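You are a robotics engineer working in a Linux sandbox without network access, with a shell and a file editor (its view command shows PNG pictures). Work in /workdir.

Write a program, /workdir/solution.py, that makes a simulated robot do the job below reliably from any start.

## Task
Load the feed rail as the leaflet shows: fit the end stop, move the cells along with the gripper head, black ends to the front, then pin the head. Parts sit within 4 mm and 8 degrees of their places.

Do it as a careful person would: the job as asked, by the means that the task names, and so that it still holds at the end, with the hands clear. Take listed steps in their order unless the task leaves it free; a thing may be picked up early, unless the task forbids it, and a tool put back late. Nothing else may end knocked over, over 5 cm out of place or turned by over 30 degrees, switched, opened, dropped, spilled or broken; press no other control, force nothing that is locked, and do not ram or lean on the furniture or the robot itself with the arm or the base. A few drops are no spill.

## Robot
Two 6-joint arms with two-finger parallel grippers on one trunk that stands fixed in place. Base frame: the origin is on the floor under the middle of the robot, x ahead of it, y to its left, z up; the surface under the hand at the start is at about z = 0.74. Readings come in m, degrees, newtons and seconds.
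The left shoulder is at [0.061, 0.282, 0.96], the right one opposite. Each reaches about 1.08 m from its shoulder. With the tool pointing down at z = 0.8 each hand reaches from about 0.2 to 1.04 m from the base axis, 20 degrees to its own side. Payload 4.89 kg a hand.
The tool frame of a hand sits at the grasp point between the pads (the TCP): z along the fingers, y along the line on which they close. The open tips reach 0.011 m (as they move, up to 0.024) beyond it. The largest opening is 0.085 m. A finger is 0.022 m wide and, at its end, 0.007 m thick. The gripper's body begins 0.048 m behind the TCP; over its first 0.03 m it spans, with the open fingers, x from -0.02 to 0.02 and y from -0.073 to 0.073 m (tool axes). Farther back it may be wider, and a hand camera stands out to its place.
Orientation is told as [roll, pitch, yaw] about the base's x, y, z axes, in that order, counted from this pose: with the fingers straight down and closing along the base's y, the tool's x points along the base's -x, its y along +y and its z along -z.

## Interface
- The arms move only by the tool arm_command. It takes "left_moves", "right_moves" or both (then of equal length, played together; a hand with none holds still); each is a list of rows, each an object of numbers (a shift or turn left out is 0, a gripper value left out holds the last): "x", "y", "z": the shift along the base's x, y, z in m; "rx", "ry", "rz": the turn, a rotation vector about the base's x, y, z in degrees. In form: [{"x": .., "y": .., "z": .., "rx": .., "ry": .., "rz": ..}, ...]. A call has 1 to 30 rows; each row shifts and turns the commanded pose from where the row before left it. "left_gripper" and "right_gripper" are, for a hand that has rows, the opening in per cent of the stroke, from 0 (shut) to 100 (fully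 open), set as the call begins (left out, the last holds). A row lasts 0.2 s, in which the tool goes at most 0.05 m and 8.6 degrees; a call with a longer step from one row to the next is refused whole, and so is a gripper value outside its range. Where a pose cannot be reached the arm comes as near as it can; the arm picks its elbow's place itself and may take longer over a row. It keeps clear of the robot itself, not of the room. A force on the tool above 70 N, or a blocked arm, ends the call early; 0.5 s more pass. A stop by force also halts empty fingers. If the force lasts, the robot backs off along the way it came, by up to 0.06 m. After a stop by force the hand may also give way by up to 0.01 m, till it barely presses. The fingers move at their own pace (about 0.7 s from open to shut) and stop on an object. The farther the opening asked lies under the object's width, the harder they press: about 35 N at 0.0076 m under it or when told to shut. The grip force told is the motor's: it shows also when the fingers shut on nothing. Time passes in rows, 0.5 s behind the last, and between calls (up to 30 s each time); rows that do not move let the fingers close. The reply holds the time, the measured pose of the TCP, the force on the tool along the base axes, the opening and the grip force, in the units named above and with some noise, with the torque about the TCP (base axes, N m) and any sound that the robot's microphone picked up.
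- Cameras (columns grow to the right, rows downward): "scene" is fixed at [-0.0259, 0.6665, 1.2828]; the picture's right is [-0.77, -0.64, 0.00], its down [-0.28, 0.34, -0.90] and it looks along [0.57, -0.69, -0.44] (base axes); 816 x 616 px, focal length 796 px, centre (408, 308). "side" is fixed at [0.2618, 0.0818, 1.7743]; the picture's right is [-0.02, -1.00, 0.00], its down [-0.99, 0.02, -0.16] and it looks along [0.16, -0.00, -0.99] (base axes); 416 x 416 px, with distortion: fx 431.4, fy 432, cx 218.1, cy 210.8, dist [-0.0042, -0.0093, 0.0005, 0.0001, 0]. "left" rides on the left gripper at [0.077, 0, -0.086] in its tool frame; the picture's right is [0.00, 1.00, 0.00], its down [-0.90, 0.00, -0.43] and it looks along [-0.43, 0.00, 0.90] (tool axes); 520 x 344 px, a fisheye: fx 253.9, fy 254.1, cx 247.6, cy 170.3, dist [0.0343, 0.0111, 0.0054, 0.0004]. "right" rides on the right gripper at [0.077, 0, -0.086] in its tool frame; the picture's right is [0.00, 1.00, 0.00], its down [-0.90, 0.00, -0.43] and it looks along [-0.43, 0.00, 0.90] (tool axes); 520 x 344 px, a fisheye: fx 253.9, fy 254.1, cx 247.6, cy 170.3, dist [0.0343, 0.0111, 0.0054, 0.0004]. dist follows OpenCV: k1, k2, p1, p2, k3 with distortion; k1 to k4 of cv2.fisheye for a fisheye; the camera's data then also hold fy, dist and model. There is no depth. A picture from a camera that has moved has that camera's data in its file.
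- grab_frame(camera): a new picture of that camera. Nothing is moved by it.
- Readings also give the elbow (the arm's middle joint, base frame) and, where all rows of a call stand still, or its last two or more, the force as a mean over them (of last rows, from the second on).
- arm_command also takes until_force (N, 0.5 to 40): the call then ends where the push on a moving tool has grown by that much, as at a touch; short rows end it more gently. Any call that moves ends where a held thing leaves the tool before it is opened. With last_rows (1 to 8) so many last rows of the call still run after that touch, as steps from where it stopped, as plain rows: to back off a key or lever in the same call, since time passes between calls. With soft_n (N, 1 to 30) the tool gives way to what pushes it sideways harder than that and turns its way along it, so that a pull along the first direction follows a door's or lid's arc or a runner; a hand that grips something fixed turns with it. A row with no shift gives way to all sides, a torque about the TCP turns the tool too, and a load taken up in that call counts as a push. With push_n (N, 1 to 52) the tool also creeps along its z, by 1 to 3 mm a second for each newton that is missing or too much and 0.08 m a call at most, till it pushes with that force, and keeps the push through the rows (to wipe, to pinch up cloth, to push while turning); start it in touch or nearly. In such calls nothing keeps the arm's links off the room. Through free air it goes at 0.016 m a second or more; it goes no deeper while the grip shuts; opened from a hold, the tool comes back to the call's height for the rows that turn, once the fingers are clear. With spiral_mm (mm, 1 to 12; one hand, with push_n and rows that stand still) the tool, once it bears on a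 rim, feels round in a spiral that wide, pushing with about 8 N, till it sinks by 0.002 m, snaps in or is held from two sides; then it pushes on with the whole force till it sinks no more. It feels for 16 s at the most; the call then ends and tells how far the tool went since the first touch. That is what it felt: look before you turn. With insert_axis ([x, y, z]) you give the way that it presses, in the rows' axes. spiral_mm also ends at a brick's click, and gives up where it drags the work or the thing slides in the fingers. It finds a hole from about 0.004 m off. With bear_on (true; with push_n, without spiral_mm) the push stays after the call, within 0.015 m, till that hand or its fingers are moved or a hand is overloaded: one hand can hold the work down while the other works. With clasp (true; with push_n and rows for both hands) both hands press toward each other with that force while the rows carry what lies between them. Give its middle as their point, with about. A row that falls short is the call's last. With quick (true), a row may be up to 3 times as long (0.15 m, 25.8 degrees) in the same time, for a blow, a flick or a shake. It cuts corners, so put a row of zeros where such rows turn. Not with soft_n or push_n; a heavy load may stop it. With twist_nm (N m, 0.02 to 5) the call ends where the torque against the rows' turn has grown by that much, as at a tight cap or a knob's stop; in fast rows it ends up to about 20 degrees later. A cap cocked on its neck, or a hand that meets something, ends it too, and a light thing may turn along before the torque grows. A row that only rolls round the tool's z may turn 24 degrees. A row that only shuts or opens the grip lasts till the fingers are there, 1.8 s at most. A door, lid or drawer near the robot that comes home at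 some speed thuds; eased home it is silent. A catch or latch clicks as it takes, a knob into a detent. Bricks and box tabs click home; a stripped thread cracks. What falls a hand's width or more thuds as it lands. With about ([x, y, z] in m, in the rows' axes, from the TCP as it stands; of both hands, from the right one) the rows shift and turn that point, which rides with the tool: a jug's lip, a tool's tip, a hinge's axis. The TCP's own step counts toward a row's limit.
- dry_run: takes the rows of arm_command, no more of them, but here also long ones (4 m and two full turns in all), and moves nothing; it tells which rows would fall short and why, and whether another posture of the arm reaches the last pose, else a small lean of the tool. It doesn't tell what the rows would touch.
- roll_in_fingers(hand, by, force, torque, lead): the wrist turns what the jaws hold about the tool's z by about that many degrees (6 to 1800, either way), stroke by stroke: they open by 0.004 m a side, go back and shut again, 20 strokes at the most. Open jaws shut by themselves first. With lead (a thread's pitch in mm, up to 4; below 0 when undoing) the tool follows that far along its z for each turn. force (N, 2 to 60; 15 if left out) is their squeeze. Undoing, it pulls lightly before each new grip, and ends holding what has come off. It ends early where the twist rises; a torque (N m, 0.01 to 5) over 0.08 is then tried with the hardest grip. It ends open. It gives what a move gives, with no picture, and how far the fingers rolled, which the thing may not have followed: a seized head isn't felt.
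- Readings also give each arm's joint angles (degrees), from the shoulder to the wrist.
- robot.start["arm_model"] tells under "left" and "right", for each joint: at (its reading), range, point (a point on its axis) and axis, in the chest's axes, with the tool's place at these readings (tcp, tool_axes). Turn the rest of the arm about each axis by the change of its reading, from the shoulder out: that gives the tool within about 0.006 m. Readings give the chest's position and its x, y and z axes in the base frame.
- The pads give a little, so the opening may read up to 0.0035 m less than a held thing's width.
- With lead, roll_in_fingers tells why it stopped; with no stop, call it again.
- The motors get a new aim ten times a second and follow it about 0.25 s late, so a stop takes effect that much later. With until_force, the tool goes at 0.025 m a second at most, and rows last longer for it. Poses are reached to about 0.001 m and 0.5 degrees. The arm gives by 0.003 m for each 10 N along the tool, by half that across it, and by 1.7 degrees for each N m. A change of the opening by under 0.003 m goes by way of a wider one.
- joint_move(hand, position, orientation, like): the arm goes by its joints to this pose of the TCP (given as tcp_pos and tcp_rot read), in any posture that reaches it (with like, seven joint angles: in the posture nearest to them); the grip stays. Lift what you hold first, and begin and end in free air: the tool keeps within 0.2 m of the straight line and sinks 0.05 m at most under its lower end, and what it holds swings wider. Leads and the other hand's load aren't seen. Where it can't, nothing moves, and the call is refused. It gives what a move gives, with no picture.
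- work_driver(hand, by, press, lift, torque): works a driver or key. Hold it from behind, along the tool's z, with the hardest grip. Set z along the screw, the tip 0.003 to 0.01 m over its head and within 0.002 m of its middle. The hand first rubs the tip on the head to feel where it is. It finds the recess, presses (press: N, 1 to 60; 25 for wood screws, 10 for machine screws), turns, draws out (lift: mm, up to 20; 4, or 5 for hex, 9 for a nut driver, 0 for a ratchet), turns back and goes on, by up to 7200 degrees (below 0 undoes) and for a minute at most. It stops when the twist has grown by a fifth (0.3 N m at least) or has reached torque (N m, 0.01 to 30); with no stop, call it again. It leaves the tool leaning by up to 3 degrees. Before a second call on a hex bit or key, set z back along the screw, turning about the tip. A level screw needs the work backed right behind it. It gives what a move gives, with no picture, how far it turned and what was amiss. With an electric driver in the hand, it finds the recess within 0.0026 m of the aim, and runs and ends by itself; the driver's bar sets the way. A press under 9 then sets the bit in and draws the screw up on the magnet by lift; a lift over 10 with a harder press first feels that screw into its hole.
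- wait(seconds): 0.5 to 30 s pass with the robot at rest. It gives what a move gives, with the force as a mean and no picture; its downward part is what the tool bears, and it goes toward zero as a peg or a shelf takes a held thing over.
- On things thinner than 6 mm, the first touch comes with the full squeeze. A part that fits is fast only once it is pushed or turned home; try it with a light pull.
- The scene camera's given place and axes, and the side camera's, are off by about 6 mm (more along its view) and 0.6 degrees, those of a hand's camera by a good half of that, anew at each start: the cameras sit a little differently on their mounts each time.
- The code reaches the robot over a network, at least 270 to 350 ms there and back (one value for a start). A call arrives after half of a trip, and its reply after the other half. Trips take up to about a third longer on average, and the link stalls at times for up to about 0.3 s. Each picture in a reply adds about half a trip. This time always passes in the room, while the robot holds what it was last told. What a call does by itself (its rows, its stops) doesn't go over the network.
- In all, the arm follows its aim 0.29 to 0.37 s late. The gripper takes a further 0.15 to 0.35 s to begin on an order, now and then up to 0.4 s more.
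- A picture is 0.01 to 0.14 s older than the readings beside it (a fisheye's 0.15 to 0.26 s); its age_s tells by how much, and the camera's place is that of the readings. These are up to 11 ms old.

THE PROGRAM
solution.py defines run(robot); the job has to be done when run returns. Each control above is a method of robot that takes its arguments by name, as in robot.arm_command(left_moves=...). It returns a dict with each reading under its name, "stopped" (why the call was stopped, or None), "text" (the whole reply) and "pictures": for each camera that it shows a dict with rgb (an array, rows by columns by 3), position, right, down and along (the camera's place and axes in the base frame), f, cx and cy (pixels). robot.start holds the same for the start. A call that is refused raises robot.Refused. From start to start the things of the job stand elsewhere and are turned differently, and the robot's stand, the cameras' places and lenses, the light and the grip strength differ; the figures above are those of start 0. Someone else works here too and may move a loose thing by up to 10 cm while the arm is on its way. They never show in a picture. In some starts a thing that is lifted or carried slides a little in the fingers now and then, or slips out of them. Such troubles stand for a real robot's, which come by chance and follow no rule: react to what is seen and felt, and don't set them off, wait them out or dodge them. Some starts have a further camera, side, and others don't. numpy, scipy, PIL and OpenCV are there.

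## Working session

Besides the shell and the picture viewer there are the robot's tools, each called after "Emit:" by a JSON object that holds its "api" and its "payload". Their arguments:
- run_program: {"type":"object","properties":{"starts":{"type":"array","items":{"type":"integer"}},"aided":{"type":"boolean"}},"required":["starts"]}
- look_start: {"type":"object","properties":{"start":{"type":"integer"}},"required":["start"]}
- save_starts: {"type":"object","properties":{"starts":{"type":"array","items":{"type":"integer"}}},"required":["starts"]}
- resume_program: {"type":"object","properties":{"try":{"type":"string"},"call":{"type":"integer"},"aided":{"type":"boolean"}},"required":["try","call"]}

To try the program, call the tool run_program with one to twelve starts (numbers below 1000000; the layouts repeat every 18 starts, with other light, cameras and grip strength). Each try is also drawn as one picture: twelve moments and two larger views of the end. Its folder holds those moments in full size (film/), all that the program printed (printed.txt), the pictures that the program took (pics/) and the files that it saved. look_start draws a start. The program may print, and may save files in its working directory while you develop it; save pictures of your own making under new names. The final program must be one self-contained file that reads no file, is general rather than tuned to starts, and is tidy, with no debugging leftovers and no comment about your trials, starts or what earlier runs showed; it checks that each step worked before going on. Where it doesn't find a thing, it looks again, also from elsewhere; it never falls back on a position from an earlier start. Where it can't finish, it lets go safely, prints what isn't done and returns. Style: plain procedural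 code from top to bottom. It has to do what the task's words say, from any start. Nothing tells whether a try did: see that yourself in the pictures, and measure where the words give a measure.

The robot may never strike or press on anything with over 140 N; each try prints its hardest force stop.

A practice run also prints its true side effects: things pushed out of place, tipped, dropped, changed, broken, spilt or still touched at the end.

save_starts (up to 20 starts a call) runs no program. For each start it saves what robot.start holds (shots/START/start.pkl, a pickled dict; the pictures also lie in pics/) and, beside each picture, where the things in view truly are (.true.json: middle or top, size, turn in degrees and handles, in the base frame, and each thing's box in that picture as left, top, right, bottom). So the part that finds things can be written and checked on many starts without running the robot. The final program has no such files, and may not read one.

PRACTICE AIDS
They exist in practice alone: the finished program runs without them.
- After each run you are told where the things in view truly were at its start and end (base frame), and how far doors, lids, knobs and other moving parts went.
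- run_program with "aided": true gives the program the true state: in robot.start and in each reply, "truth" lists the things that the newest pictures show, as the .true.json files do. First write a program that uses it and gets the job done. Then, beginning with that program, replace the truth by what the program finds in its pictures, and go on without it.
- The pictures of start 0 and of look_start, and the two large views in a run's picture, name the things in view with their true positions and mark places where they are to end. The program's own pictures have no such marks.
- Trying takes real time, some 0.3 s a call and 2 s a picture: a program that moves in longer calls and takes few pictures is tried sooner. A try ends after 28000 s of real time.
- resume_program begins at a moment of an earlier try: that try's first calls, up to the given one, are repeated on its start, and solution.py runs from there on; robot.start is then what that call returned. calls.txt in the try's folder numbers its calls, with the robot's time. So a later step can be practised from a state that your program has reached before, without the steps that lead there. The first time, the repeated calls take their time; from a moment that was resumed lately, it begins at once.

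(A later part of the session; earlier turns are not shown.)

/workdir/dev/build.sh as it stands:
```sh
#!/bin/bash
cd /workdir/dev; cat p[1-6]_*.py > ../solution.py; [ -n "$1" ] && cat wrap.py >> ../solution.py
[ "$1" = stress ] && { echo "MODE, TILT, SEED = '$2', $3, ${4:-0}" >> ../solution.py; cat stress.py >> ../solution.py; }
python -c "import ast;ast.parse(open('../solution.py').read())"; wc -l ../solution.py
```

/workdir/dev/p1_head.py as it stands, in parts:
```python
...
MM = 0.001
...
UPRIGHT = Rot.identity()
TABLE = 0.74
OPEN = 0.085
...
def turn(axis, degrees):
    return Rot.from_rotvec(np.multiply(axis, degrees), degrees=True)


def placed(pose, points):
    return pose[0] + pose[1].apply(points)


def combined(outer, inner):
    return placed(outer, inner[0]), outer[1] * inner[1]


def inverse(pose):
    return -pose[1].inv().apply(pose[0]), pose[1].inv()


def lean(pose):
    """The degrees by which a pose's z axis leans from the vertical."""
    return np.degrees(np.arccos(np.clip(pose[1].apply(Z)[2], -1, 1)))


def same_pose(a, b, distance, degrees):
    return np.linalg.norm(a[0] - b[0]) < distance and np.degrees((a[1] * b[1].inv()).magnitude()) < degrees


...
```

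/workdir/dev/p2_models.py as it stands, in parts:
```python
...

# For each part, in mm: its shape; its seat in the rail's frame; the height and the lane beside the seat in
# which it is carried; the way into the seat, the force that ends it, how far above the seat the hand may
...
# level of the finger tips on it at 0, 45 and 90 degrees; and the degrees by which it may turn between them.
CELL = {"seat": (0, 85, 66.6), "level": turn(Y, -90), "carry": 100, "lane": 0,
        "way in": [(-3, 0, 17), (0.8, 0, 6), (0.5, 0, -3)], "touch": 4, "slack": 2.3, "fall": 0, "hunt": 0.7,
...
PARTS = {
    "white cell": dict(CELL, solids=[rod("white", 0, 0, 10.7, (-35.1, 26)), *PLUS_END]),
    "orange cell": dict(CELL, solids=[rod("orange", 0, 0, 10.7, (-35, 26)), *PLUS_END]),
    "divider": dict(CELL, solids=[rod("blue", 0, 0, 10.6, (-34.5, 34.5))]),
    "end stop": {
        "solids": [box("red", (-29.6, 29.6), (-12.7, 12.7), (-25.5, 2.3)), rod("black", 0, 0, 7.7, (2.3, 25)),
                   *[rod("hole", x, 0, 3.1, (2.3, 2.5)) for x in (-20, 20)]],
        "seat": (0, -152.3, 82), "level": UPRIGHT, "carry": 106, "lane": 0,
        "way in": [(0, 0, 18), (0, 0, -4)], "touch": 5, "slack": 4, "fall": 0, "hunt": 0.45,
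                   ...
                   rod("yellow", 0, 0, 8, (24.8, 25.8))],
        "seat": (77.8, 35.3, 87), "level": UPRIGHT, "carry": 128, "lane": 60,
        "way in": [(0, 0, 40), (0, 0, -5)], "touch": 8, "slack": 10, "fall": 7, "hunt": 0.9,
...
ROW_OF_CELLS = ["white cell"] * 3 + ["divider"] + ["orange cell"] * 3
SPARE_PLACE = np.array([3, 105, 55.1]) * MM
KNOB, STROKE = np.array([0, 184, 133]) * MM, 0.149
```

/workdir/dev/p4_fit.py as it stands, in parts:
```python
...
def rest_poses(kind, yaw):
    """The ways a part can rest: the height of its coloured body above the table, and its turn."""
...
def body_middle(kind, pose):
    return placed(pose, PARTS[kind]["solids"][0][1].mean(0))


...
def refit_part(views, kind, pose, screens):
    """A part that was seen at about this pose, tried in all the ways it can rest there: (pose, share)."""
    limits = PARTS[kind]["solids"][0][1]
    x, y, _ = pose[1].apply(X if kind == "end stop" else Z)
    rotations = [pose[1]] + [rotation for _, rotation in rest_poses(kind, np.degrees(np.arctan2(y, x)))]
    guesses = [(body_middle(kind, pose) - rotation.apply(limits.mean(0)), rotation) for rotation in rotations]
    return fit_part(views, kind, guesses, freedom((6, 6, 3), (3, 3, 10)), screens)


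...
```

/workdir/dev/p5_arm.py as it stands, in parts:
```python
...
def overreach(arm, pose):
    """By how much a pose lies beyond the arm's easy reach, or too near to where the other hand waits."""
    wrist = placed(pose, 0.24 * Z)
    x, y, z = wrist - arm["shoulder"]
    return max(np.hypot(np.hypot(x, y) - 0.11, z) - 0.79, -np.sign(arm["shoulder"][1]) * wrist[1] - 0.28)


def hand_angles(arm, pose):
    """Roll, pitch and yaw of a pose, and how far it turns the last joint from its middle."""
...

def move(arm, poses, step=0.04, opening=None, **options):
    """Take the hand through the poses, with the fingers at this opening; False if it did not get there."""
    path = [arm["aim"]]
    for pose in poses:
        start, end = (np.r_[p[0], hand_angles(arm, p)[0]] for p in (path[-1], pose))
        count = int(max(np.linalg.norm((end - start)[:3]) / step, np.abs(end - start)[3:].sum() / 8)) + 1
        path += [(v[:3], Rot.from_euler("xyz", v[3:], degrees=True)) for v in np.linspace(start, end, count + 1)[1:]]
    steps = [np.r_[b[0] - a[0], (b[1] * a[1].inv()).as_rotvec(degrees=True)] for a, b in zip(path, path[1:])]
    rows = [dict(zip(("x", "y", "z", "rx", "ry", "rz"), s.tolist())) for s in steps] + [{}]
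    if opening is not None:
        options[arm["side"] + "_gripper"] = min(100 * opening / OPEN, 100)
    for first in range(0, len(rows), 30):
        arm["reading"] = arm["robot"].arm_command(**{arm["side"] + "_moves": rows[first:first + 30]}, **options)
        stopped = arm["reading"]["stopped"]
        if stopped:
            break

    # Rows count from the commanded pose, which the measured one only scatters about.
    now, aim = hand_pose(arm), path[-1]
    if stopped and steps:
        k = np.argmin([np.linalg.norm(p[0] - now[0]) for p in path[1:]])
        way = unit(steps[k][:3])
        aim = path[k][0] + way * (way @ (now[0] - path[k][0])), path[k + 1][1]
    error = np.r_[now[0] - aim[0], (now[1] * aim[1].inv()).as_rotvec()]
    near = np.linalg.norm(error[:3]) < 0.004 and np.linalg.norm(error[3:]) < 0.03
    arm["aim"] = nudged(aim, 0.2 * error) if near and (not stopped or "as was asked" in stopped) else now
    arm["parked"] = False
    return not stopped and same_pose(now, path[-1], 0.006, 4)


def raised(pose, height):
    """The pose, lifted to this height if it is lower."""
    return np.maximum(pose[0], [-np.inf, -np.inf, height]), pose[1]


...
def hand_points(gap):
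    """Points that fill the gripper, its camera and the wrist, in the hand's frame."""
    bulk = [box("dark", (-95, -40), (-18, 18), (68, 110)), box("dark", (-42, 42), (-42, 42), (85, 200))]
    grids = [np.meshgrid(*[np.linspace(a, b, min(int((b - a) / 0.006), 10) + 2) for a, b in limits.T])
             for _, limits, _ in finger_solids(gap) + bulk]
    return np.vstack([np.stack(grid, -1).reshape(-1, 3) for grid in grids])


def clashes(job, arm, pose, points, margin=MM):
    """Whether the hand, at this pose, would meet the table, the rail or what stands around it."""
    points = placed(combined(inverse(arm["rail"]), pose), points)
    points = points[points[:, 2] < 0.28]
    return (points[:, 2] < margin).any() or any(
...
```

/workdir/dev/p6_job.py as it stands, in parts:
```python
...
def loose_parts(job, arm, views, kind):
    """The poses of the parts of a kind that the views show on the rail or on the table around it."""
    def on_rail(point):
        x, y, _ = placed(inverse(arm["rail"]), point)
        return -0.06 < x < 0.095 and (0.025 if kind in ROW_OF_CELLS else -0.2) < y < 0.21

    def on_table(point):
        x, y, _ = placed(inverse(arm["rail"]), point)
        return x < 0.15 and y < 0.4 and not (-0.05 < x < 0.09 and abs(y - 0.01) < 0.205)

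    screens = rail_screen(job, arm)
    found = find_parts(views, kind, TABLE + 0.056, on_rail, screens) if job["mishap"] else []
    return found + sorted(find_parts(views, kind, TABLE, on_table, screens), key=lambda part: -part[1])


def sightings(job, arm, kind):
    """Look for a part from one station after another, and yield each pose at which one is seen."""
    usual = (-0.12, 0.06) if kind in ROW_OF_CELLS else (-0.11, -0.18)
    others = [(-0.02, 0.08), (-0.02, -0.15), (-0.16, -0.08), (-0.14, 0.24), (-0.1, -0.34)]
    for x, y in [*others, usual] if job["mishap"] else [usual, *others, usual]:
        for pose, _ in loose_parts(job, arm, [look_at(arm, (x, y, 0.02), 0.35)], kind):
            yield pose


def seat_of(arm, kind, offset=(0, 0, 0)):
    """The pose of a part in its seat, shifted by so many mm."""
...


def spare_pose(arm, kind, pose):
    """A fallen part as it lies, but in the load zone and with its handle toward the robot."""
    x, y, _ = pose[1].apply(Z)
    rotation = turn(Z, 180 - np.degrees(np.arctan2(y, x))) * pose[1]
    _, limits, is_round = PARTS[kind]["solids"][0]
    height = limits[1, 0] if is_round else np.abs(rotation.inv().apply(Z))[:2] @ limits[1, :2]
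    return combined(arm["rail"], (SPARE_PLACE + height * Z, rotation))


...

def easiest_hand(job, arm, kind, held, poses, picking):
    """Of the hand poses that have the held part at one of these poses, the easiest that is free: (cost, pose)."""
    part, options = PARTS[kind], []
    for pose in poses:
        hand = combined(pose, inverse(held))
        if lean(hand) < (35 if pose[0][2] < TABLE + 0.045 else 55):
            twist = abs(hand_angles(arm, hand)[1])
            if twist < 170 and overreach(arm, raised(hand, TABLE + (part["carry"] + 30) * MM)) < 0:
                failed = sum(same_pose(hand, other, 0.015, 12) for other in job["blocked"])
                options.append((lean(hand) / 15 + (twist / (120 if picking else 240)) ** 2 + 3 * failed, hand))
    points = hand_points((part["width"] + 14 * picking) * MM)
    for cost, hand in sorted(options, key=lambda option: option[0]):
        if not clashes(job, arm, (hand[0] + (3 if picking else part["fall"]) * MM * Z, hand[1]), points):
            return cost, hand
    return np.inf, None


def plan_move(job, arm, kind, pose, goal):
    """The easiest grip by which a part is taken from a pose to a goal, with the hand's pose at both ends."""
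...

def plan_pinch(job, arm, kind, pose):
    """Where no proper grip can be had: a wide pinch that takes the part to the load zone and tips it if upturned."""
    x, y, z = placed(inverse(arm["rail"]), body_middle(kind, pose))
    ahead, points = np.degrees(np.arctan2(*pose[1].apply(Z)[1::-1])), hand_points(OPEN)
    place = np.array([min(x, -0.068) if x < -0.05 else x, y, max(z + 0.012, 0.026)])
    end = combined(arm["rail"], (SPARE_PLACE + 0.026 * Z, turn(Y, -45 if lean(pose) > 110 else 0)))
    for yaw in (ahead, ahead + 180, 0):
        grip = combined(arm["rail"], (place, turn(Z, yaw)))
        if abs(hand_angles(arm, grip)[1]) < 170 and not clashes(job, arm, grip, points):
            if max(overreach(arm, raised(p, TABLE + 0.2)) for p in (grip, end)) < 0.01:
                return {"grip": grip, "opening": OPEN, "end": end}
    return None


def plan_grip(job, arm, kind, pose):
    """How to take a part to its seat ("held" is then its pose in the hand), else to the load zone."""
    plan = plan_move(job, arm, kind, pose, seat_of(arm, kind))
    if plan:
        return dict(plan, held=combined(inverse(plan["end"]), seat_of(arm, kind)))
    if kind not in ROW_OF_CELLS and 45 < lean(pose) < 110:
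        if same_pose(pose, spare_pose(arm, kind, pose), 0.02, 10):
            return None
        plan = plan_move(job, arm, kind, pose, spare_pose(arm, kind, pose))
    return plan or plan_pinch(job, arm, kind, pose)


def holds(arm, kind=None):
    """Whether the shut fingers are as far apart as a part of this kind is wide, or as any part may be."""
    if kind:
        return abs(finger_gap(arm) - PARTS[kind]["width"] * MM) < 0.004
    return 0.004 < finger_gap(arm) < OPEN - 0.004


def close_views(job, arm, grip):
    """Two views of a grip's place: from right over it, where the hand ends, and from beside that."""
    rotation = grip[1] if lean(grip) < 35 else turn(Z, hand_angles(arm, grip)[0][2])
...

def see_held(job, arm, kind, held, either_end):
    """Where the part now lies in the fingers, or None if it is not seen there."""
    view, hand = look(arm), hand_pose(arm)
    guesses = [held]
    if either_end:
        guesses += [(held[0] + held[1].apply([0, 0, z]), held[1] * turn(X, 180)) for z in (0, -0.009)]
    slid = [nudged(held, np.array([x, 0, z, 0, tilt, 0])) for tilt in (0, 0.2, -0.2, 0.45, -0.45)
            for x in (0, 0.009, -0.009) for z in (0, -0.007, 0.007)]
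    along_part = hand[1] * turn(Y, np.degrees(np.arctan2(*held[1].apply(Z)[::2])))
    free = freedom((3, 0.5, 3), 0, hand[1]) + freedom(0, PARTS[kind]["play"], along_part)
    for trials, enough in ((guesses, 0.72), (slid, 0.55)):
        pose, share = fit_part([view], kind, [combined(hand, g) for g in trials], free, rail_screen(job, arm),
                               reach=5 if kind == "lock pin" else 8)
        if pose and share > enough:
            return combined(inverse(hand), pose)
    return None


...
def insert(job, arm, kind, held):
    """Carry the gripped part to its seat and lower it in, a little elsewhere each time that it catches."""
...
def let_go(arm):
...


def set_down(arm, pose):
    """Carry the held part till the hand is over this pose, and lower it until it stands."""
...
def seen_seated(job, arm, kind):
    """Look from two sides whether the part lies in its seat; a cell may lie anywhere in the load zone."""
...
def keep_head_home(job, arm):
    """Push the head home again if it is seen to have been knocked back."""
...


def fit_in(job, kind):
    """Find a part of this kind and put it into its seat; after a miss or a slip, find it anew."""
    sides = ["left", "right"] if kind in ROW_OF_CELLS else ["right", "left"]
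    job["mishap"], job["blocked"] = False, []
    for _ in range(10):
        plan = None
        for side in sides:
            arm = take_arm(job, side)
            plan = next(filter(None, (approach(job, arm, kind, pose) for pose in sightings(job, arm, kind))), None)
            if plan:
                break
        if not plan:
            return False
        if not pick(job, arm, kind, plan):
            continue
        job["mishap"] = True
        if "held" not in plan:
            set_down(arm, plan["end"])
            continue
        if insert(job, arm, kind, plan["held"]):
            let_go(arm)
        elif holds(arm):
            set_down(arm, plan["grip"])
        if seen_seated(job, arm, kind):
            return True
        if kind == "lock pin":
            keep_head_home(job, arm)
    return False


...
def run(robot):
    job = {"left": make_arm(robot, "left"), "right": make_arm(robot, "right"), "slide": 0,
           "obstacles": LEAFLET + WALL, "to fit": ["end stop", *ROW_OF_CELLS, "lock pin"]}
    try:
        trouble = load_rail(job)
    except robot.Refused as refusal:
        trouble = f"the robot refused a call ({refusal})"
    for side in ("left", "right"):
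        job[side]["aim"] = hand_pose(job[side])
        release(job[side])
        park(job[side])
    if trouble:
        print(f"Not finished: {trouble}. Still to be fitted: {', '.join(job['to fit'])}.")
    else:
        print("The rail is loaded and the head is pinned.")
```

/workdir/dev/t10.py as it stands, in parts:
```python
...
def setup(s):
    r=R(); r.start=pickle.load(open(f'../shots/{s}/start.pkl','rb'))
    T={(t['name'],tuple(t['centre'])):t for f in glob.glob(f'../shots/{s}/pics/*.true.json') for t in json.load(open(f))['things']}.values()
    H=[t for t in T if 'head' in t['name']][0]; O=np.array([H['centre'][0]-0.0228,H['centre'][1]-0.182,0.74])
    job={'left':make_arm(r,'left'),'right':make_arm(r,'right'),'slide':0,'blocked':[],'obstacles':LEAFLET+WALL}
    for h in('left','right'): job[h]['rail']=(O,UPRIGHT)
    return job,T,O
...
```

View /workdir/v/a.png

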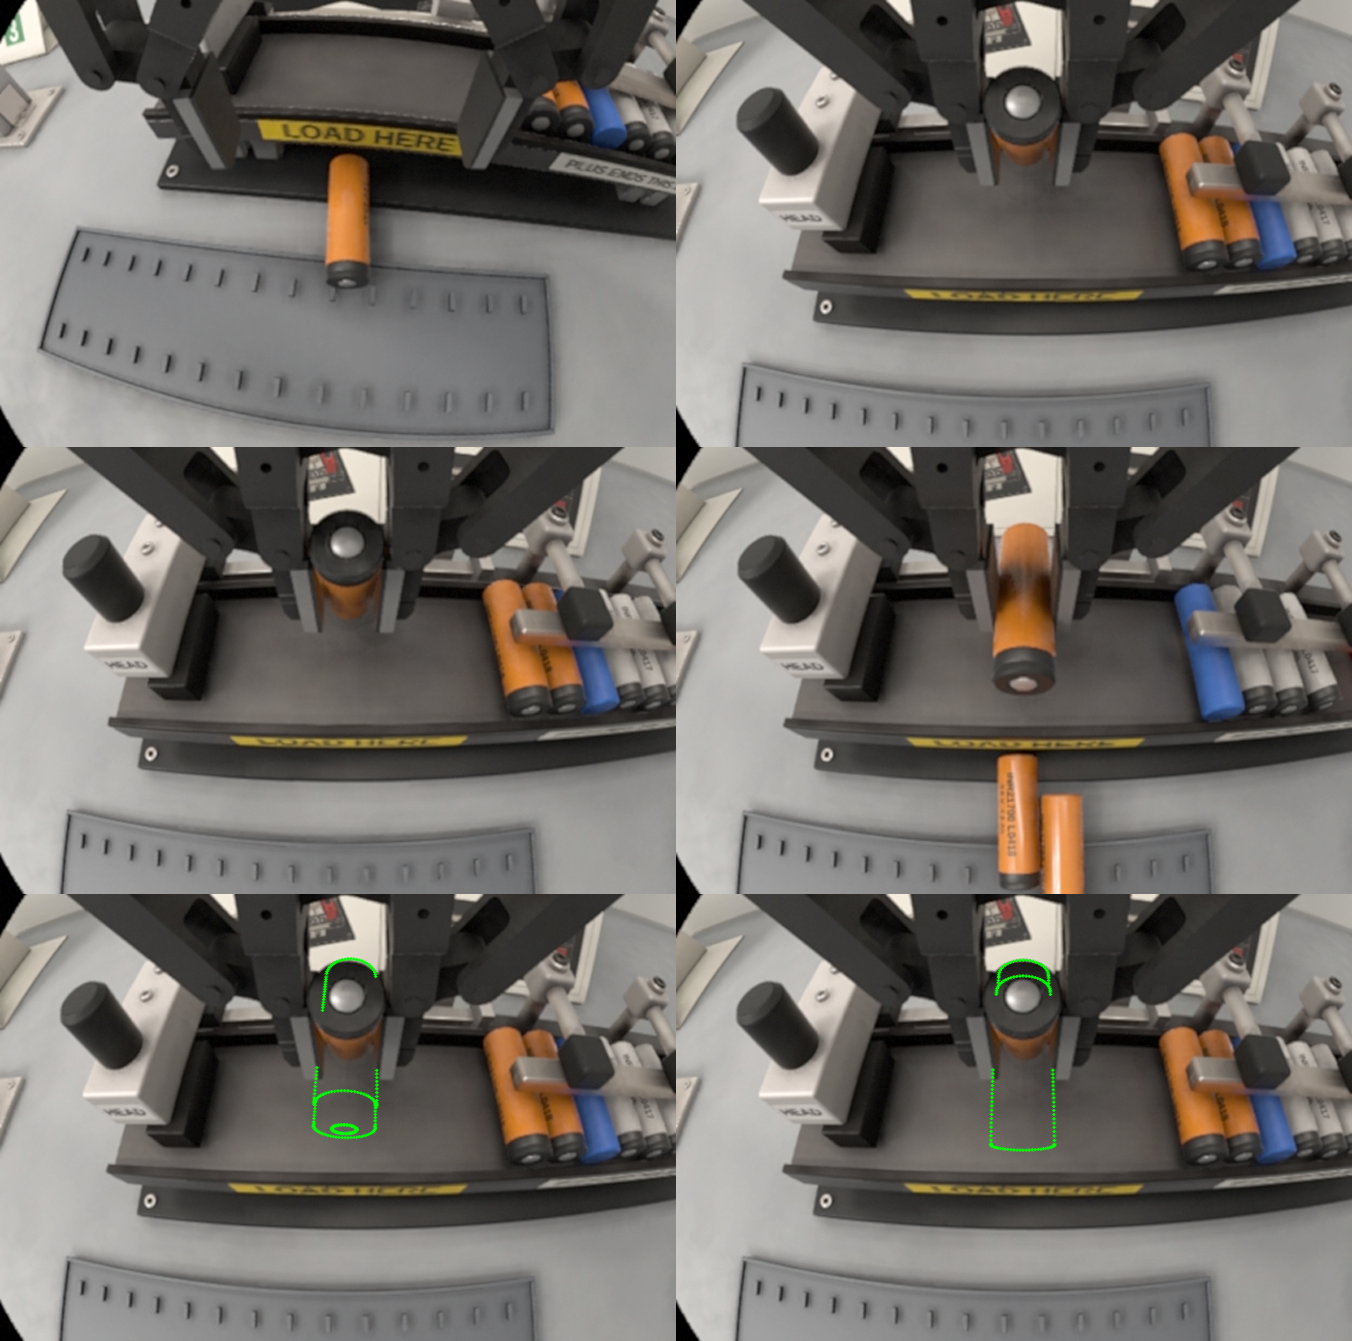

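```bash
cd /workdir/dev; export OMP_NUM_THREADS=1; cat > ed.py <<'E'
def edit(f,*pairs):
    s=open(f).read()
    for a,b in pairs:
        assert s.count(a)>=1,(f,a)
        s=s.replace(a,b)
    open(f,'w').write(s)
def between(f,a,b,new):
    s=open(f).read(); i=s.index(a); j=s.index(b,i+1)
    open(f,'w').write(s[:i]+new+s[j:])
E
python - <<'E'
from ed import *
edit('p2_models.py',
('''"level": turn(Y, -90), "carry": 100, "lane": 0,''','''"level": turn(Y, -90), "spare": (3, 85, 55.1), "carry": 100, "lane": 0,'''),
('''"level": UPRIGHT, "carry": 106''','''"level": UPRIGHT, "spare": (3, 105, 55.1), "carry": 106'''),
('''"level": UPRIGHT, "carry": 128''','''"level": UPRIGHT, "spare": (3, 105, 55.1), "carry": 128'''),
('''SPARE_PLACE = np.array([3, 105, 55.1]) * MM
''',''))
between('p2_models.py','# For each part','CELL = {','''# For each part, in mm and in the rail's frame:
#   solids, width: its shape, and its size between the fingers
#   seat, level: where it belongs, and how it is turned there
#   spare: where it is laid down for a better grip
#   carry, lane: the height at which it is carried, and how far beside its seat it crosses the rail
#   way in, touch: the path into its seat, and the force (N) that ends it
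#   slack, fall: how far above the seat it may be let go, and how much of that it drops by itself
#   hunt: how far apart further tries lie
#   tips: the level of the finger tips on it, with the hand at 0, 45 and 90 degrees to it
#   play: the degrees by which it may turn between the fingers
''')
edit('p5_arm.py',
('''def move(arm''','''def workable(arm, pose, height):
    """Whether the arm can take a pose and lift from it to this height: not twisted, folded or stretched too far."""
    wrist = placed(pose, 0.24 * Z) - arm["shoulder"]
    return (abs(hand_angles(arm, pose)[1]) < 170 and np.hypot(*wrist[:2]) > 0.3
            and overreach(arm, raised(pose, height)) < 0)


def move(arm'''))
between('p6_job.py','def easiest_hand','    points = hand_points','''def easiest_hand(job, arm, kind, held, poses, picking):
    """Of the hand poses that have the held part at one of these poses, the easiest that is free: (cost, pose)."""
    part, options = PARTS[kind], []
    for pose in poses:
        hand, height = combined(pose, inverse(held)), TABLE + (part["carry"] + 30) * MM
        if lean(hand) < (35 if pose[0][2] < TABLE + 0.045 else 55) and workable(arm, hand, height):
            twist = hand_angles(arm, hand)[1] / (120 if picking else 240)
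            failed = sum(same_pose(hand, other, 0.015, 12) for other in job["blocked"])
            options.append((lean(hand) / 15 + twist ** 2 + 3 * failed, hand))
''')
between('p6_job.py','def plan_pinch','def holds','''def plan_pinch(job, arm, kind, pose):
    """A pinch with the fingers wide open that takes a part to the load zone.

    A cell is taken by its ends, where no neighbour is in the way; a part that lies upturned is tipped over.
    """
    is_cell = kind in ROW_OF_CELLS
    x, y, z = placed(inverse(arm["rail"]), pose[0] if is_cell else body_middle(kind, pose))
    place = np.array([min(x, -0.068) if x < -0.05 else x, y, max(z + 0.012, 0.026)])
    spare = np.add(PARTS[kind]["spare"], (0, 0, 26)) * MM
    end = combined(arm["rail"], (spare, turn(Y, -45 if lean(pose) > 110 and not is_cell else 0)))
    ahead = heading(pose[1].apply(Z))
    for yaw in (ahead + 90, ahead - 90) if is_cell else (ahead, ahead + 180, 0):
        grip = combined(arm["rail"], (place, turn(Z, yaw)))
        if all(workable(arm, p, TABLE + 0.16) for p in (grip, end)) and not clashes(job, arm, grip, hand_points(OPEN)):
            return {"grip": grip, "opening": OPEN, "end": end}
    return None


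def plan_grip(job, arm, kind, pose):
    """How to take a part to its seat ("held" is then its pose in the hand), else to the load zone."""
    pinch = plan_pinch(job, arm, kind, pose)
    misses = sum(np.linalg.norm(grip[0] - pose[0]) < 0.04 for grip in job["blocked"])
    if pinch and misses % 2 and lean(pose) > 45:
        return pinch
    plan = plan_move(job, arm, kind, pose, seat_of(arm, kind))
    if plan:
        return dict(plan, held=combined(inverse(plan["end"]), seat_of(arm, kind)))
    if kind not in ROW_OF_CELLS and 45 < lean(pose) < 110:
        if same_pose(pose, spare_pose(arm, kind, pose), 0.02, 10):
            return None
        plan = plan_move(job, arm, kind, pose, spare_pose(arm, kind, pose))
    return plan or pinch


''')
edit('p1_head.py',('''def same_pose''','''def heading(direction):
    return np.degrees(np.arctan2(direction[1], direction[0]))


def same_pose'''))
edit('p4_fit.py',('''    x, y, _ = pose[1].apply(X if kind == "end stop" else Z)
    rotations = [pose[1]] + [rotation for _, rotation in rest_poses(kind, np.degrees(np.arctan2(y, x)))]
''','''    yaw = heading(pose[1].apply(X if kind == "end stop" else Z))
    rotations = [pose[1]] + [rotation for _, rotation in rest_poses(kind, yaw)]
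'''))
edit('p6_job.py',
('''    x, y, _ = pose[1].apply(Z)
    rotation = turn(Z, 180 - np.degrees(np.arctan2(y, x))) * pose[1]
''','''    rotation = turn(Z, 180 - heading(pose[1].apply(Z))) * pose[1]
'''),
('''(SPARE_PLACE + height * Z, rotation)''','''(np.multiply(PARTS[kind]["spare"], MM) + height * Z, rotation)'''),
('''on_rail, screens) if job["mishap"] else []''','''on_rail, screens) if kind in job["strayed"] else []'''),
('''if job["mishap"] else [usual''','''if kind in job["strayed"] else [usual'''),
('''    job["mishap"], job["blocked"] = False, []
''','''    job["blocked"] = []
'''),
('''        job["mishap"] = True
        if "held" not in plan:
            set_down(arm, plan["end"])
            continue
        if insert(job, arm, kind, plan["held"]):
            let_go(arm)
        elif holds(arm):
            set_down(arm, plan["grip"])
        if seen_seated(job, arm, kind):
            return True
        if kind == "lock pin":
            keep_head_home(job, arm)
''','''        start = draw_clear(arm)
        if "held" not in plan:
            set_down(arm, plan["end"])
        elif insert(job, arm, kind, plan["held"]):
            let_go(arm)
        elif holds(arm):
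            set_down(arm, start)
        if "held" in plan and seen_seated(job, arm, kind):
            return True
        job["strayed"].add(kind)
        if kind == "lock pin":
            keep_head_home(job, arm)
'''),
('''def see_held''','''def draw_clear(arm):
    """Draw a part out from under the rail's overhanging bed before it is lifted; returns the hand's pose."""
    x, y, z = placed(inverse(arm["rail"]), arm["aim"][0])
    if -0.095 < x < -0.04 and -0.21 < y < 0.24 and z < 0.045:
        position, rotation = arm["aim"]
        shifts = np.array([(0, 0, 0.008), (-0.095 - x, 0, 0.008)])
        move(arm, [(position + shift, rotation) for shift in shifts], step=0.006)
    return arm["aim"]


def see_held'''),
('''"slide": 0,
''','''"slide": 0, "strayed": set(),
'''))
edit('t10.py',("'blocked':[],","'blocked':[],'strayed':set(),"))
E
python t10.py 2>&1 | grep -v "^  " | cut -c1-200; awk 'length>120' p[1-6]*.py;  ./build.sh stress cells 15 1
```

```text
0 [0.532 0.   ] [('cell', [[0, 0, 10], [0, 0, 0]]), ('cell', [[0, 0, 10], [0, 0, -180]]), ('pin', [[0, 0, 0], [0, 0, 0]]), ('stop', [[0, 0, 16], [0, 0, 0]])] 1.0
1 [0.582 0.   ] [('cell', [[0, 0, -7], [0, 0, 0]]), ('cell', [[0, 0, -7], [0, 0, -180]]), ('pin', [[0, 0, 0], [0, 0, 0]]), ('stop', [[0, 0, -3], [0, 0, 0]])] 0.9
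2 [0.482 0.   ] [('cell', [[0, 0, 0], [0, 0, 0]]), ('cell', [[0, 0, 0], [0, 0, -180]]), ('pin', [[0, 0, 0], [0, 0, 0]]), ('stop', [[0, 0, 16], [0, 0, 0]])] 0.9
3 [0.482 0.   ] [('cell', [[0, 0, -14], [0, 0, 0]]), ('cell', [[0, 0, -14], [0, 0, -180]]), ('pin', [[0, 0, 0], [0, 0, 0]]), ('stop', [[0, 0, 9], [0, 0, 0]])] 0.9
4 [0.582 0.   ] [('cell', [[0, 0, 1], [0, 0, 0]]), ('cell', [[0, 0, 1], [0, 0, -180]]), ('pin', [[0, 0, 0], [0, 0, 0]]), ('stop', [[0, 0, 10], [0, 0, 0]])] 0.9
5 [ 0.532 -0.05 ] [('cell', [[0, 0, 5], [0, 0, 0]]), ('cell', [[0, 0, 5], [0, 0, -180]]), ('pin', [[0, 0, 0], [0, 0, 0]]), ('stop', [[0, 0, -6], [0, 0, 0]])] 1.0
6 [ 0.532 -0.05 ] [('cell', [[0, 0, 0], [0, 0, 0]]), ('cell', [[0, 0, 0], [0, 0, -180]]), ('pin', [[0, 0, 0], [0, 0, 0]]), ('stop', [[0, 0, 21], [0, 0, 0]])] 0.9
7 [0.582 0.   ] [('cell', [[0, 0, -6], [0, 0, 0]]), ('cell', [[0, 0, -6], [0, 0, -180]]), ('pin', [[0, 0, 0], [0, 0, 0]]), ('stop', [[0, 0, 40], [0, 0, 0]])] 0.9
8 [0.482 0.   ] [('cell', [[0, 0, 0], [0, 0, 0]]), ('cell', [[0, 0, 0], [0, 0, -180]]), ('pin', [[0, 0, 0], [0, 0, 0]]), ('stop', [[0, 0, -9], [0, 0, 0]])] 1.0
9 [0.532 0.   ] [('cell', [[0, 0, 5], [0, 0, 0]]), ('cell', [[0, 0, 5], [0, 0, -180]]), ('pin', [[0, 0, 0], [0, 0, 0]]), ('stop', [[0, 0, 67], [0, 0, 0]])] 1.0
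10 [0.482 0.   ] [('cell', [[0, 0, -8], [0, 0, 0]]), ('cell', [[0, 0, -8], [0, 0, -180]]), ('pin', [[0, 0, 0], [0, 0, 0]]), ('stop', [[0, 0, 6], [0, 0, 0]])] 0.9
11 [0.582 0.   ] [('cell', [[0, 0, -4], [0, 0, 0]]), ('cell', [[0, 0, -4], [0, 0, -180]]), ('pin', [[0, 0, 0], [0, 0, 0]]), ('stop', [[0, 0, 14], [0, 0, 0]])] 0.9
12 [ 0.532 -0.1  ] [('cell', [[0, 0, 15], [0, 0, 0]]), ('cell', [[0, 0, 15], [0, 0, -180]]), ('pin', [[0, 0, 0], [0, 0, 0]]), ('stop', [[0, 0, 91], [0, 0, 0]])] 0.9
13 [0.532 0.   ] [('cell', [[0, 0, 5], [0, 0, 0]]), ('cell', [[0, 0, 5], [0, 0, -180]]), ('pin', [[0, 0, 0], [0, 0, 0]]), ('stop', [[0, 0, -21], [0, 0, 0]])] 1.0
14 [0.482 0.   ] [('cell', [[0, 0, -7], [0, 0, 0]]), ('cell', [[0, 0, -7], [0, 0, -180]]), ('pin', [[0, 0, 0], [0, 0, 0]]), ('stop', [[0, 0, -4], [0, 0, 0]])] 0.9
15 [ 0.532 -0.05 ] [('cell', [[0, 0, -18], [0, 0, 0]]), ('cell', [[0, 0, -18], [0, 0, -180]]), ('pin', [[0, 0, 0], [0, 0, 0]]), ('stop', [[0, 0, -18], [0, 0, 0]])] 0.9
16 [0.782 0.   ] [('cell', [[0, 0, -15], [0, 0, 0]]), ('cell', [[0, 0, -15], [0, 0, -180]]), ('pin', [[0, -15, 0], [0, -15, 0]]), ('stop', [[0, 0, 10], [0, 0, 0]])] 0.7
17 [0.582 0.   ] [('cell', [[0, 0, 6], [0, 0, 0]]), ('cell', [[0, 0, 6], [0, 0, -180]]), ('pin', [[0, 0, 0], [0, 0, 0]]), ('stop', [[0, 0, -24], [0, 0, 0]])] 1.0
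1133 ../solution.py
```

```bash
cd /workdir; ls; ls dev; wc -l dev/p*.py solution.py; cat dev/build.sh
```

```text
dev
pics
runs
shots
solution.py
start0
truth.py
v
ba.py
base.py
build.sh
cal.pkl
dims.py
dims2.py
dims3.py
e1.py
e2.py
e3.py
e4.py
e5.py
ed.py
kin.pkl
m0.pkl
mounts.pkl
mounts2.pkl
old
p.out
p1_head.py
p2_models.py
p3_vision.py
p4_fit.py
p5_arm.py
p6_job.py
r1.pkl
r1.py
r2.py
r3.py
r4.py
s1.py
s2.py
s3.py
s4.py
s5.py
scan.py
sh1.py
sh2.py
sh3.py
sh4.py
stress.py
sw.py
t1.py
t10.py
t11.py
t12.py
t2.py
t3.py
t4.py
t5.py
t6.py
t7.py
t8.py
t9.py
util.py
vis.py
wrap.py
    62 dev/p1_head.py
    63 dev/p2_models.py
   171 dev/p3_vision.py
   166 dev/p4_fit.py
   136 dev/p5_arm.py
   454 dev/p6_job.py
  1133 solution.py
  2185 total
#!/bin/bash
cd /workdir/dev; cat p[1-6]_*.py > ../solution.py; [ -n "$1" ] && cat wrap.py >> ../solution.py
[ "$1" = stress ] && { echo "MODE, TILT, SEED = '$2', $3, ${4:-0}" >> ../solution.py; cat stress.py >> ../solution.py; }
python -c "import ast;ast.parse(open('../solution.py').read())"; wc -l ../solution.py
```

```bash
cd /workdir/dev; cat p1_head.py p2_models.py
```

```text
"""Load the feed rail: end stop, 3 white cells, divider, 3 orange cells, lock pin.

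Everything is found with the two hand cameras, by fitting simple solid models
to the edges in their pictures. A pose is a pair (position, Rotation).
"""
import cv2
import numpy as np
from scipy import fft
from scipy.optimize import least_squares
from scipy.spatial.transform import Rotation as Rot

MM = 0.001
X, Y, Z = np.eye(3)
UPRIGHT = Rot.identity()
TABLE = 0.74
OPEN = 0.085
CAMERA = np.array([-0.077, 0, 0.086])


def unit(v):
    return v / (np.linalg.norm(v, axis=-1, keepdims=True) + 1e-12)


def turn(axis, degrees):
    return Rot.from_rotvec(np.multiply(axis, degrees), degrees=True)


def placed(pose, points):
    return pose[0] + pose[1].apply(points)


def combined(outer, inner):
    return placed(outer, inner[0]), outer[1] * inner[1]


def inverse(pose):
    return -pose[1].inv().apply(pose[0]), pose[1].inv()


def lean(pose):
    """The degrees by which a pose's z axis leans from the vertical."""
    return np.degrees(np.arccos(np.clip(pose[1].apply(Z)[2], -1, 1)))


def heading(direction):
    return np.degrees(np.arctan2(direction[1], direction[0]))


def same_pose(a, b, distance, degrees):
    return np.linalg.norm(a[0] - b[0]) < distance and np.degrees((a[1] * b[1].inv()).magnitude()) < degrees


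def box(tone, x, y, z):
    """A block between the given limits, in mm."""
    return tone, np.array([x, y, z]).T * MM, False


def rod(tone, x, y, radius, z):
    """A cylinder along z, in mm."""
    return tone, np.array([(x - radius, x + radius), (y - radius, y + radius), z]).T * MM, True


RAIL = [
    box("dark", (-55, 96), (-205, 225), (5.4, 5.8)),
    box("dark", (-41.4, 66.3), (-180, 210), (41.7, 55.1)),
    box("dark", (-41.6, -36.6), (-179.5, 210), (55.1, 61)),
    box("dark", (36.6, 41.6), (-179, 210), (55.1, 67.7)),
    box("light", (66.5, 90.5), (22.3, 47.7), (8, 75)),
    rod("dark", 78, 35, 5.3, (74.9, 75.1)),
    box("light", (52, 62), (15, 163), (62.2, 62.4)),
    box("light", (46, 66), (4.3, 12.2), (73.5, 73.7)),
    *[rod("light", x, y, 4.6, (9.7, 9.9)) for x in (-45, 86) for y in (-193, 213)],
    box("skip", (-7, 7), (-128, 10), (80, 90)),
    *[box("skip", (-11, 11), (y - 11, y + 11), (88, 105)) for y in (-21, -97)],
    *[box("skip", (11, 44), (y - 6, y + 6), (92, 103)) for y in (-21, -97)],
    *[box("skip", (44, 65), (y - 11, y + 11), (55, 114)) for y in (-21, -97)],
]
HEAD = [
    box("light", (-21.7, 63), (168.3, 199.7), (78, 104.3)),
    box("light", (63, 90.6), (171, 197.5), (80, 92)),
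    rod("dark", 0, 184, 10.7, (106, 135.2)),
    rod("dark", 78, 184, 4.7, (91.9, 92.1)),
    *[rod("dark", x, 184, 1.7, (108, 108.2)) for x in (32, 52)],
    box("dark", (-27, 27), (160, 182.5), (58, 78)),
    box("skip", (45, 69), (166, 202), (58, 78)),
]
LEAFLET = [box("skip", (120, 400), (-300, 300), (0, 70)), box("skip", (160, 400), (-300, 300), (0, 270))]
WALL = [box("skip", (-600, 400), (-900, -540), (0, 300))]
STOP_AND_ROW = [box("skip", (-30, 30), (-165, -139), (55, 107)), box("skip", (-35, 35), (-139, 11), (55, 78))]
PLUS_END = [rod("dark", 0, 0, 10.2, (26, 34.4)), rod("light", 0, 0, 4.1, (34.9, 35.1))]

# For each part, in mm and in the rail's frame:
#   solids, width: its shape, and its size between the fingers
#   seat, level: where it belongs, and how it is turned there
#   spare: where it is laid down for a better grip
#   carry, lane: the height at which it is carried, and how far beside its seat it crosses the rail
#   way in, touch: the path into its seat, and the force (N) that ends it
#   slack, fall: how far above the seat it may be let go, and how much of that it drops by itself
#   hunt: how far apart further tries lie
#   tips: the level of the finger tips on it, with the hand at 0, 45 and 90 degrees to it
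#   play: the degrees by which it may turn between the fingers
CELL = {"seat": (0, 85, 66.6), "level": turn(Y, -90), "spare": (3, 85, 55.1), "carry": 100, "lane": 0,
        "way in": [(-3, 0, 17), (0.8, 0, 6), (0.5, 0, -3)], "touch": 4, "slack": 2.3, "fall": 0, "hunt": 0.7,
        "width": 21.2, "tips": (-7.5, 0, 0), "play": (3, 4, 0.7)}
PARTS = {
    "white cell": dict(CELL, solids=[rod("white", 0, 0, 10.7, (-35.1, 26)), *PLUS_END]),
    "orange cell": dict(CELL, solids=[rod("orange", 0, 0, 10.7, (-35, 26)), *PLUS_END]),
    "divider": dict(CELL, solids=[rod("blue", 0, 0, 10.6, (-34.5, 34.5))]),
    "end stop": {
        "solids": [box("red", (-29.6, 29.6), (-12.7, 12.7), (-25.5, 2.3)), rod("black", 0, 0, 7.7, (2.3, 25)),
                   *[rod("hole", x, 0, 3.1, (2.3, 2.5)) for x in (-20, 20)]],
        "seat": (0, -152.3, 82), "level": UPRIGHT, "spare": (3, 105, 55.1), "carry": 106, "lane": 0,
        "way in": [(0, 0, 18), (0, 0, -4)], "touch": 5, "slack": 4, "fall": 0, "hunt": 0.45,
        "width": 16, "tips": (5.3, 11.5, 15), "play": (0.7, 4, 3)},
    "lock pin": {
        "solids": [rod("yellow", 0, 0, 9, (7, 24.8)), rod("steel", 0, 0, 4, (-23.5, 7)),
                   rod("yellow", 0, 0, 8, (24.8, 25.8))],
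        "seat": (77.8, 35.3, 87), "level": UPRIGHT, "spare": (3, 105, 55.1), "carry": 128, "lane": 60,
        "way in": [(0, 0, 40), (0, 0, -5)], "touch": 8, "slack": 10, "fall": 7, "hunt": 0.9,
        "width": 18, "tips": (9.4, 12.5, 16.5), "play": (0.7, 1, 0.7)},
}
ROW_OF_CELLS = ["white cell"] * 3 + ["divider"] + ["orange cell"] * 3
KNOB, STROKE = np.array([0, 184, 133]) * MM, 0.149
```

```bash
cd /workdir/dev; cat p5_arm.py
```

```text
def make_arm(robot, side):
    arm = {"robot": robot, "side": side, "reading": robot.start, "mount": np.zeros(6), "parked": False,
           "shoulder": np.add(robot.start["chest position"], robot.start["arm_model"][side]["point"][0])}
    arm["aim"] = hand_pose(arm)
    return arm


def hand_pose(arm):
    position, angles = (arm["reading"][arm["side"] + name] for name in ("_tcp_pos", "_tcp_rot"))
    return np.array(position), Rot.from_euler("xyz", angles, degrees=True)


def finger_gap(arm):
    return arm["reading"][arm["side"] + "_finger_gap"]


def overreach(arm, pose):
    """By how much a pose lies beyond the arm's easy reach, or too near to where the other hand waits."""
    wrist = placed(pose, 0.24 * Z)
    x, y, z = wrist - arm["shoulder"]
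    return max(np.hypot(np.hypot(x, y) - 0.11, z) - 0.79, -np.sign(arm["shoulder"][1]) * wrist[1] - 0.28)


def hand_angles(arm, pose):
    """Roll, pitch and yaw of a pose, and how far it turns the last joint from its middle."""
    wrist = placed(pose, 0.24 * Z) - arm["shoulder"]
    aside = np.sign(arm["shoulder"][1]) * np.arcsin(min(0.133 / np.hypot(*wrist[:2]), 1))
    middle = np.degrees(np.arctan2(wrist[1], wrist[0]) + aside)
    twist = np.degrees(np.arctan2(*(pose[1].inv() * turn(Z, middle)).apply(Y)[:2]))
    roll, pitch, yaw = pose[1].as_euler("xyz", degrees=True)
    return (roll, pitch, yaw + 360 * round((middle + twist - yaw) / 360)), twist


def workable(arm, pose, height):
    """Whether the arm can take a pose and lift from it to this height: not twisted, folded or stretched too far."""
    wrist = placed(pose, 0.24 * Z) - arm["shoulder"]
    return (abs(hand_angles(arm, pose)[1]) < 170 and np.hypot(*wrist[:2]) > 0.3
            and overreach(arm, raised(pose, height)) < 0)


def move(arm, poses, step=0.04, opening=None, **options):
    """Take the hand through the poses, with the fingers at this opening; False if it did not get there."""
    path = [arm["aim"]]
    for pose in poses:
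        start, end = (np.r_[p[0], hand_angles(arm, p)[0]] for p in (path[-1], pose))
        count = int(max(np.linalg.norm((end - start)[:3]) / step, np.abs(end - start)[3:].sum() / 8)) + 1
        path += [(v[:3], Rot.from_euler("xyz", v[3:], degrees=True)) for v in np.linspace(start, end, count + 1)[1:]]
    steps = [np.r_[b[0] - a[0], (b[1] * a[1].inv()).as_rotvec(degrees=True)] for a, b in zip(path, path[1:])]
    rows = [dict(zip(("x", "y", "z", "rx", "ry", "rz"), s.tolist())) for s in steps] + [{}]
    if opening is not None:
        options[arm["side"] + "_gripper"] = min(100 * opening / OPEN, 100)
    for first in range(0, len(rows), 30):
        arm["reading"] = arm["robot"].arm_command(**{arm["side"] + "_moves": rows[first:first + 30]}, **options)
        stopped = arm["reading"]["stopped"]
        if stopped:
            break

    # Rows count from the commanded pose, which the measured one only scatters about.
    now, aim = hand_pose(arm), path[-1]
    if stopped and steps:
        k = np.argmin([np.linalg.norm(p[0] - now[0]) for p in path[1:]])
        way = unit(steps[k][:3])
        aim = path[k][0] + way * (way @ (now[0] - path[k][0])), path[k + 1][1]
    error = np.r_[now[0] - aim[0], (now[1] * aim[1].inv()).as_rotvec()]
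    near = np.linalg.norm(error[:3]) < 0.004 and np.linalg.norm(error[3:]) < 0.03
    arm["aim"] = nudged(aim, 0.2 * error) if near and (not stopped or "as was asked" in stopped) else now
    arm["parked"] = False
    return not stopped and same_pose(now, path[-1], 0.006, 4)


def raised(pose, height):
    """The pose, lifted to this height if it is lower."""
    return np.maximum(pose[0], [-np.inf, -np.inf, height]), pose[1]


def backed(pose, distance):
    """The pose, drawn back along the fingers."""
    return placed(pose, distance * Z), pose[1]


def overhead(arm, pose, height):
    """The pose, lifted to this height and drawn toward the shoulder where that would be out of reach."""
    position, rotation = raised(pose, height)
    inward = unit((arm["shoulder"] - position) * [1, 1, 0])
    return position + inward * max(overreach(arm, (position, rotation)), 0), rotation


def travel(arm, pose, opening=OPEN):
    """Take the empty hand to a pose, above everything that stands in front of the leaflet."""
    for _ in range(2):
        if move(arm, [*(overhead(arm, p, TABLE + 0.19) for p in (arm["aim"], pose)), pose], opening=opening):
            return True
    return False


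def park(arm):
    if not arm["parked"]:
        place = np.array([0.45, 1.07 * arm["shoulder"][1], 1.1])
        arm["parked"] = move(arm, [overhead(arm, arm["aim"], 1.0), (place, UPRIGHT)], opening=OPEN)


def look(arm):
    picture = arm["robot"].grab_frame(camera=arm["side"])["pictures"][arm["side"]]
    return make_view(picture, hand_pose(arm), finger_gap(arm), arm["mount"])


def look_at(arm, spot, distance, angles=(0, 10, 0)):
    """A view of a spot in the rail's frame; the hand leans back where it would not reach."""
    target = placed(arm["rail"], spot)
    axis = unit(np.cross(target - arm["shoulder"], Z))
    for degrees in range(0, 45, 5):
        rotation = turn(axis, degrees) * arm["rail"][1] * Rot.from_euler("xyz", angles, degrees=True)
        pose = target + rotation.apply(distance * np.array([-0.3, 0, 0.954]) - CAMERA), rotation
        if overreach(arm, pose) < 0:
            travel(arm, pose)
            break
    return look(arm)


def hand_points(gap):
    """Points that fill the gripper, its camera and the wrist, in the hand's frame."""
    bulk = [box("dark", (-95, -40), (-18, 18), (68, 110)), box("dark", (-42, 42), (-42, 42), (85, 200))]
    grids = [np.meshgrid(*[np.linspace(a, b, min(int((b - a) / 0.006), 10) + 2) for a, b in limits.T])
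             for _, limits, _ in finger_solids(gap) + bulk]
    return np.vstack([np.stack(grid, -1).reshape(-1, 3) for grid in grids])


def clashes(job, arm, pose, points, margin=MM):
    """Whether the hand, at this pose, would meet the table, the rail or what stands around it."""
    points = placed(combined(inverse(arm["rail"]), pose), points)
    points = points[points[:, 2] < 0.28]
    return (points[:, 2] < margin).any() or any(
        ((points[:, :2] > limits[0, :2] - margin).all(1) & (points < limits[1] + margin).all(1)).any()
        for _, limits, _ in rail_solids(job["slide"]) + job["obstacles"])
```

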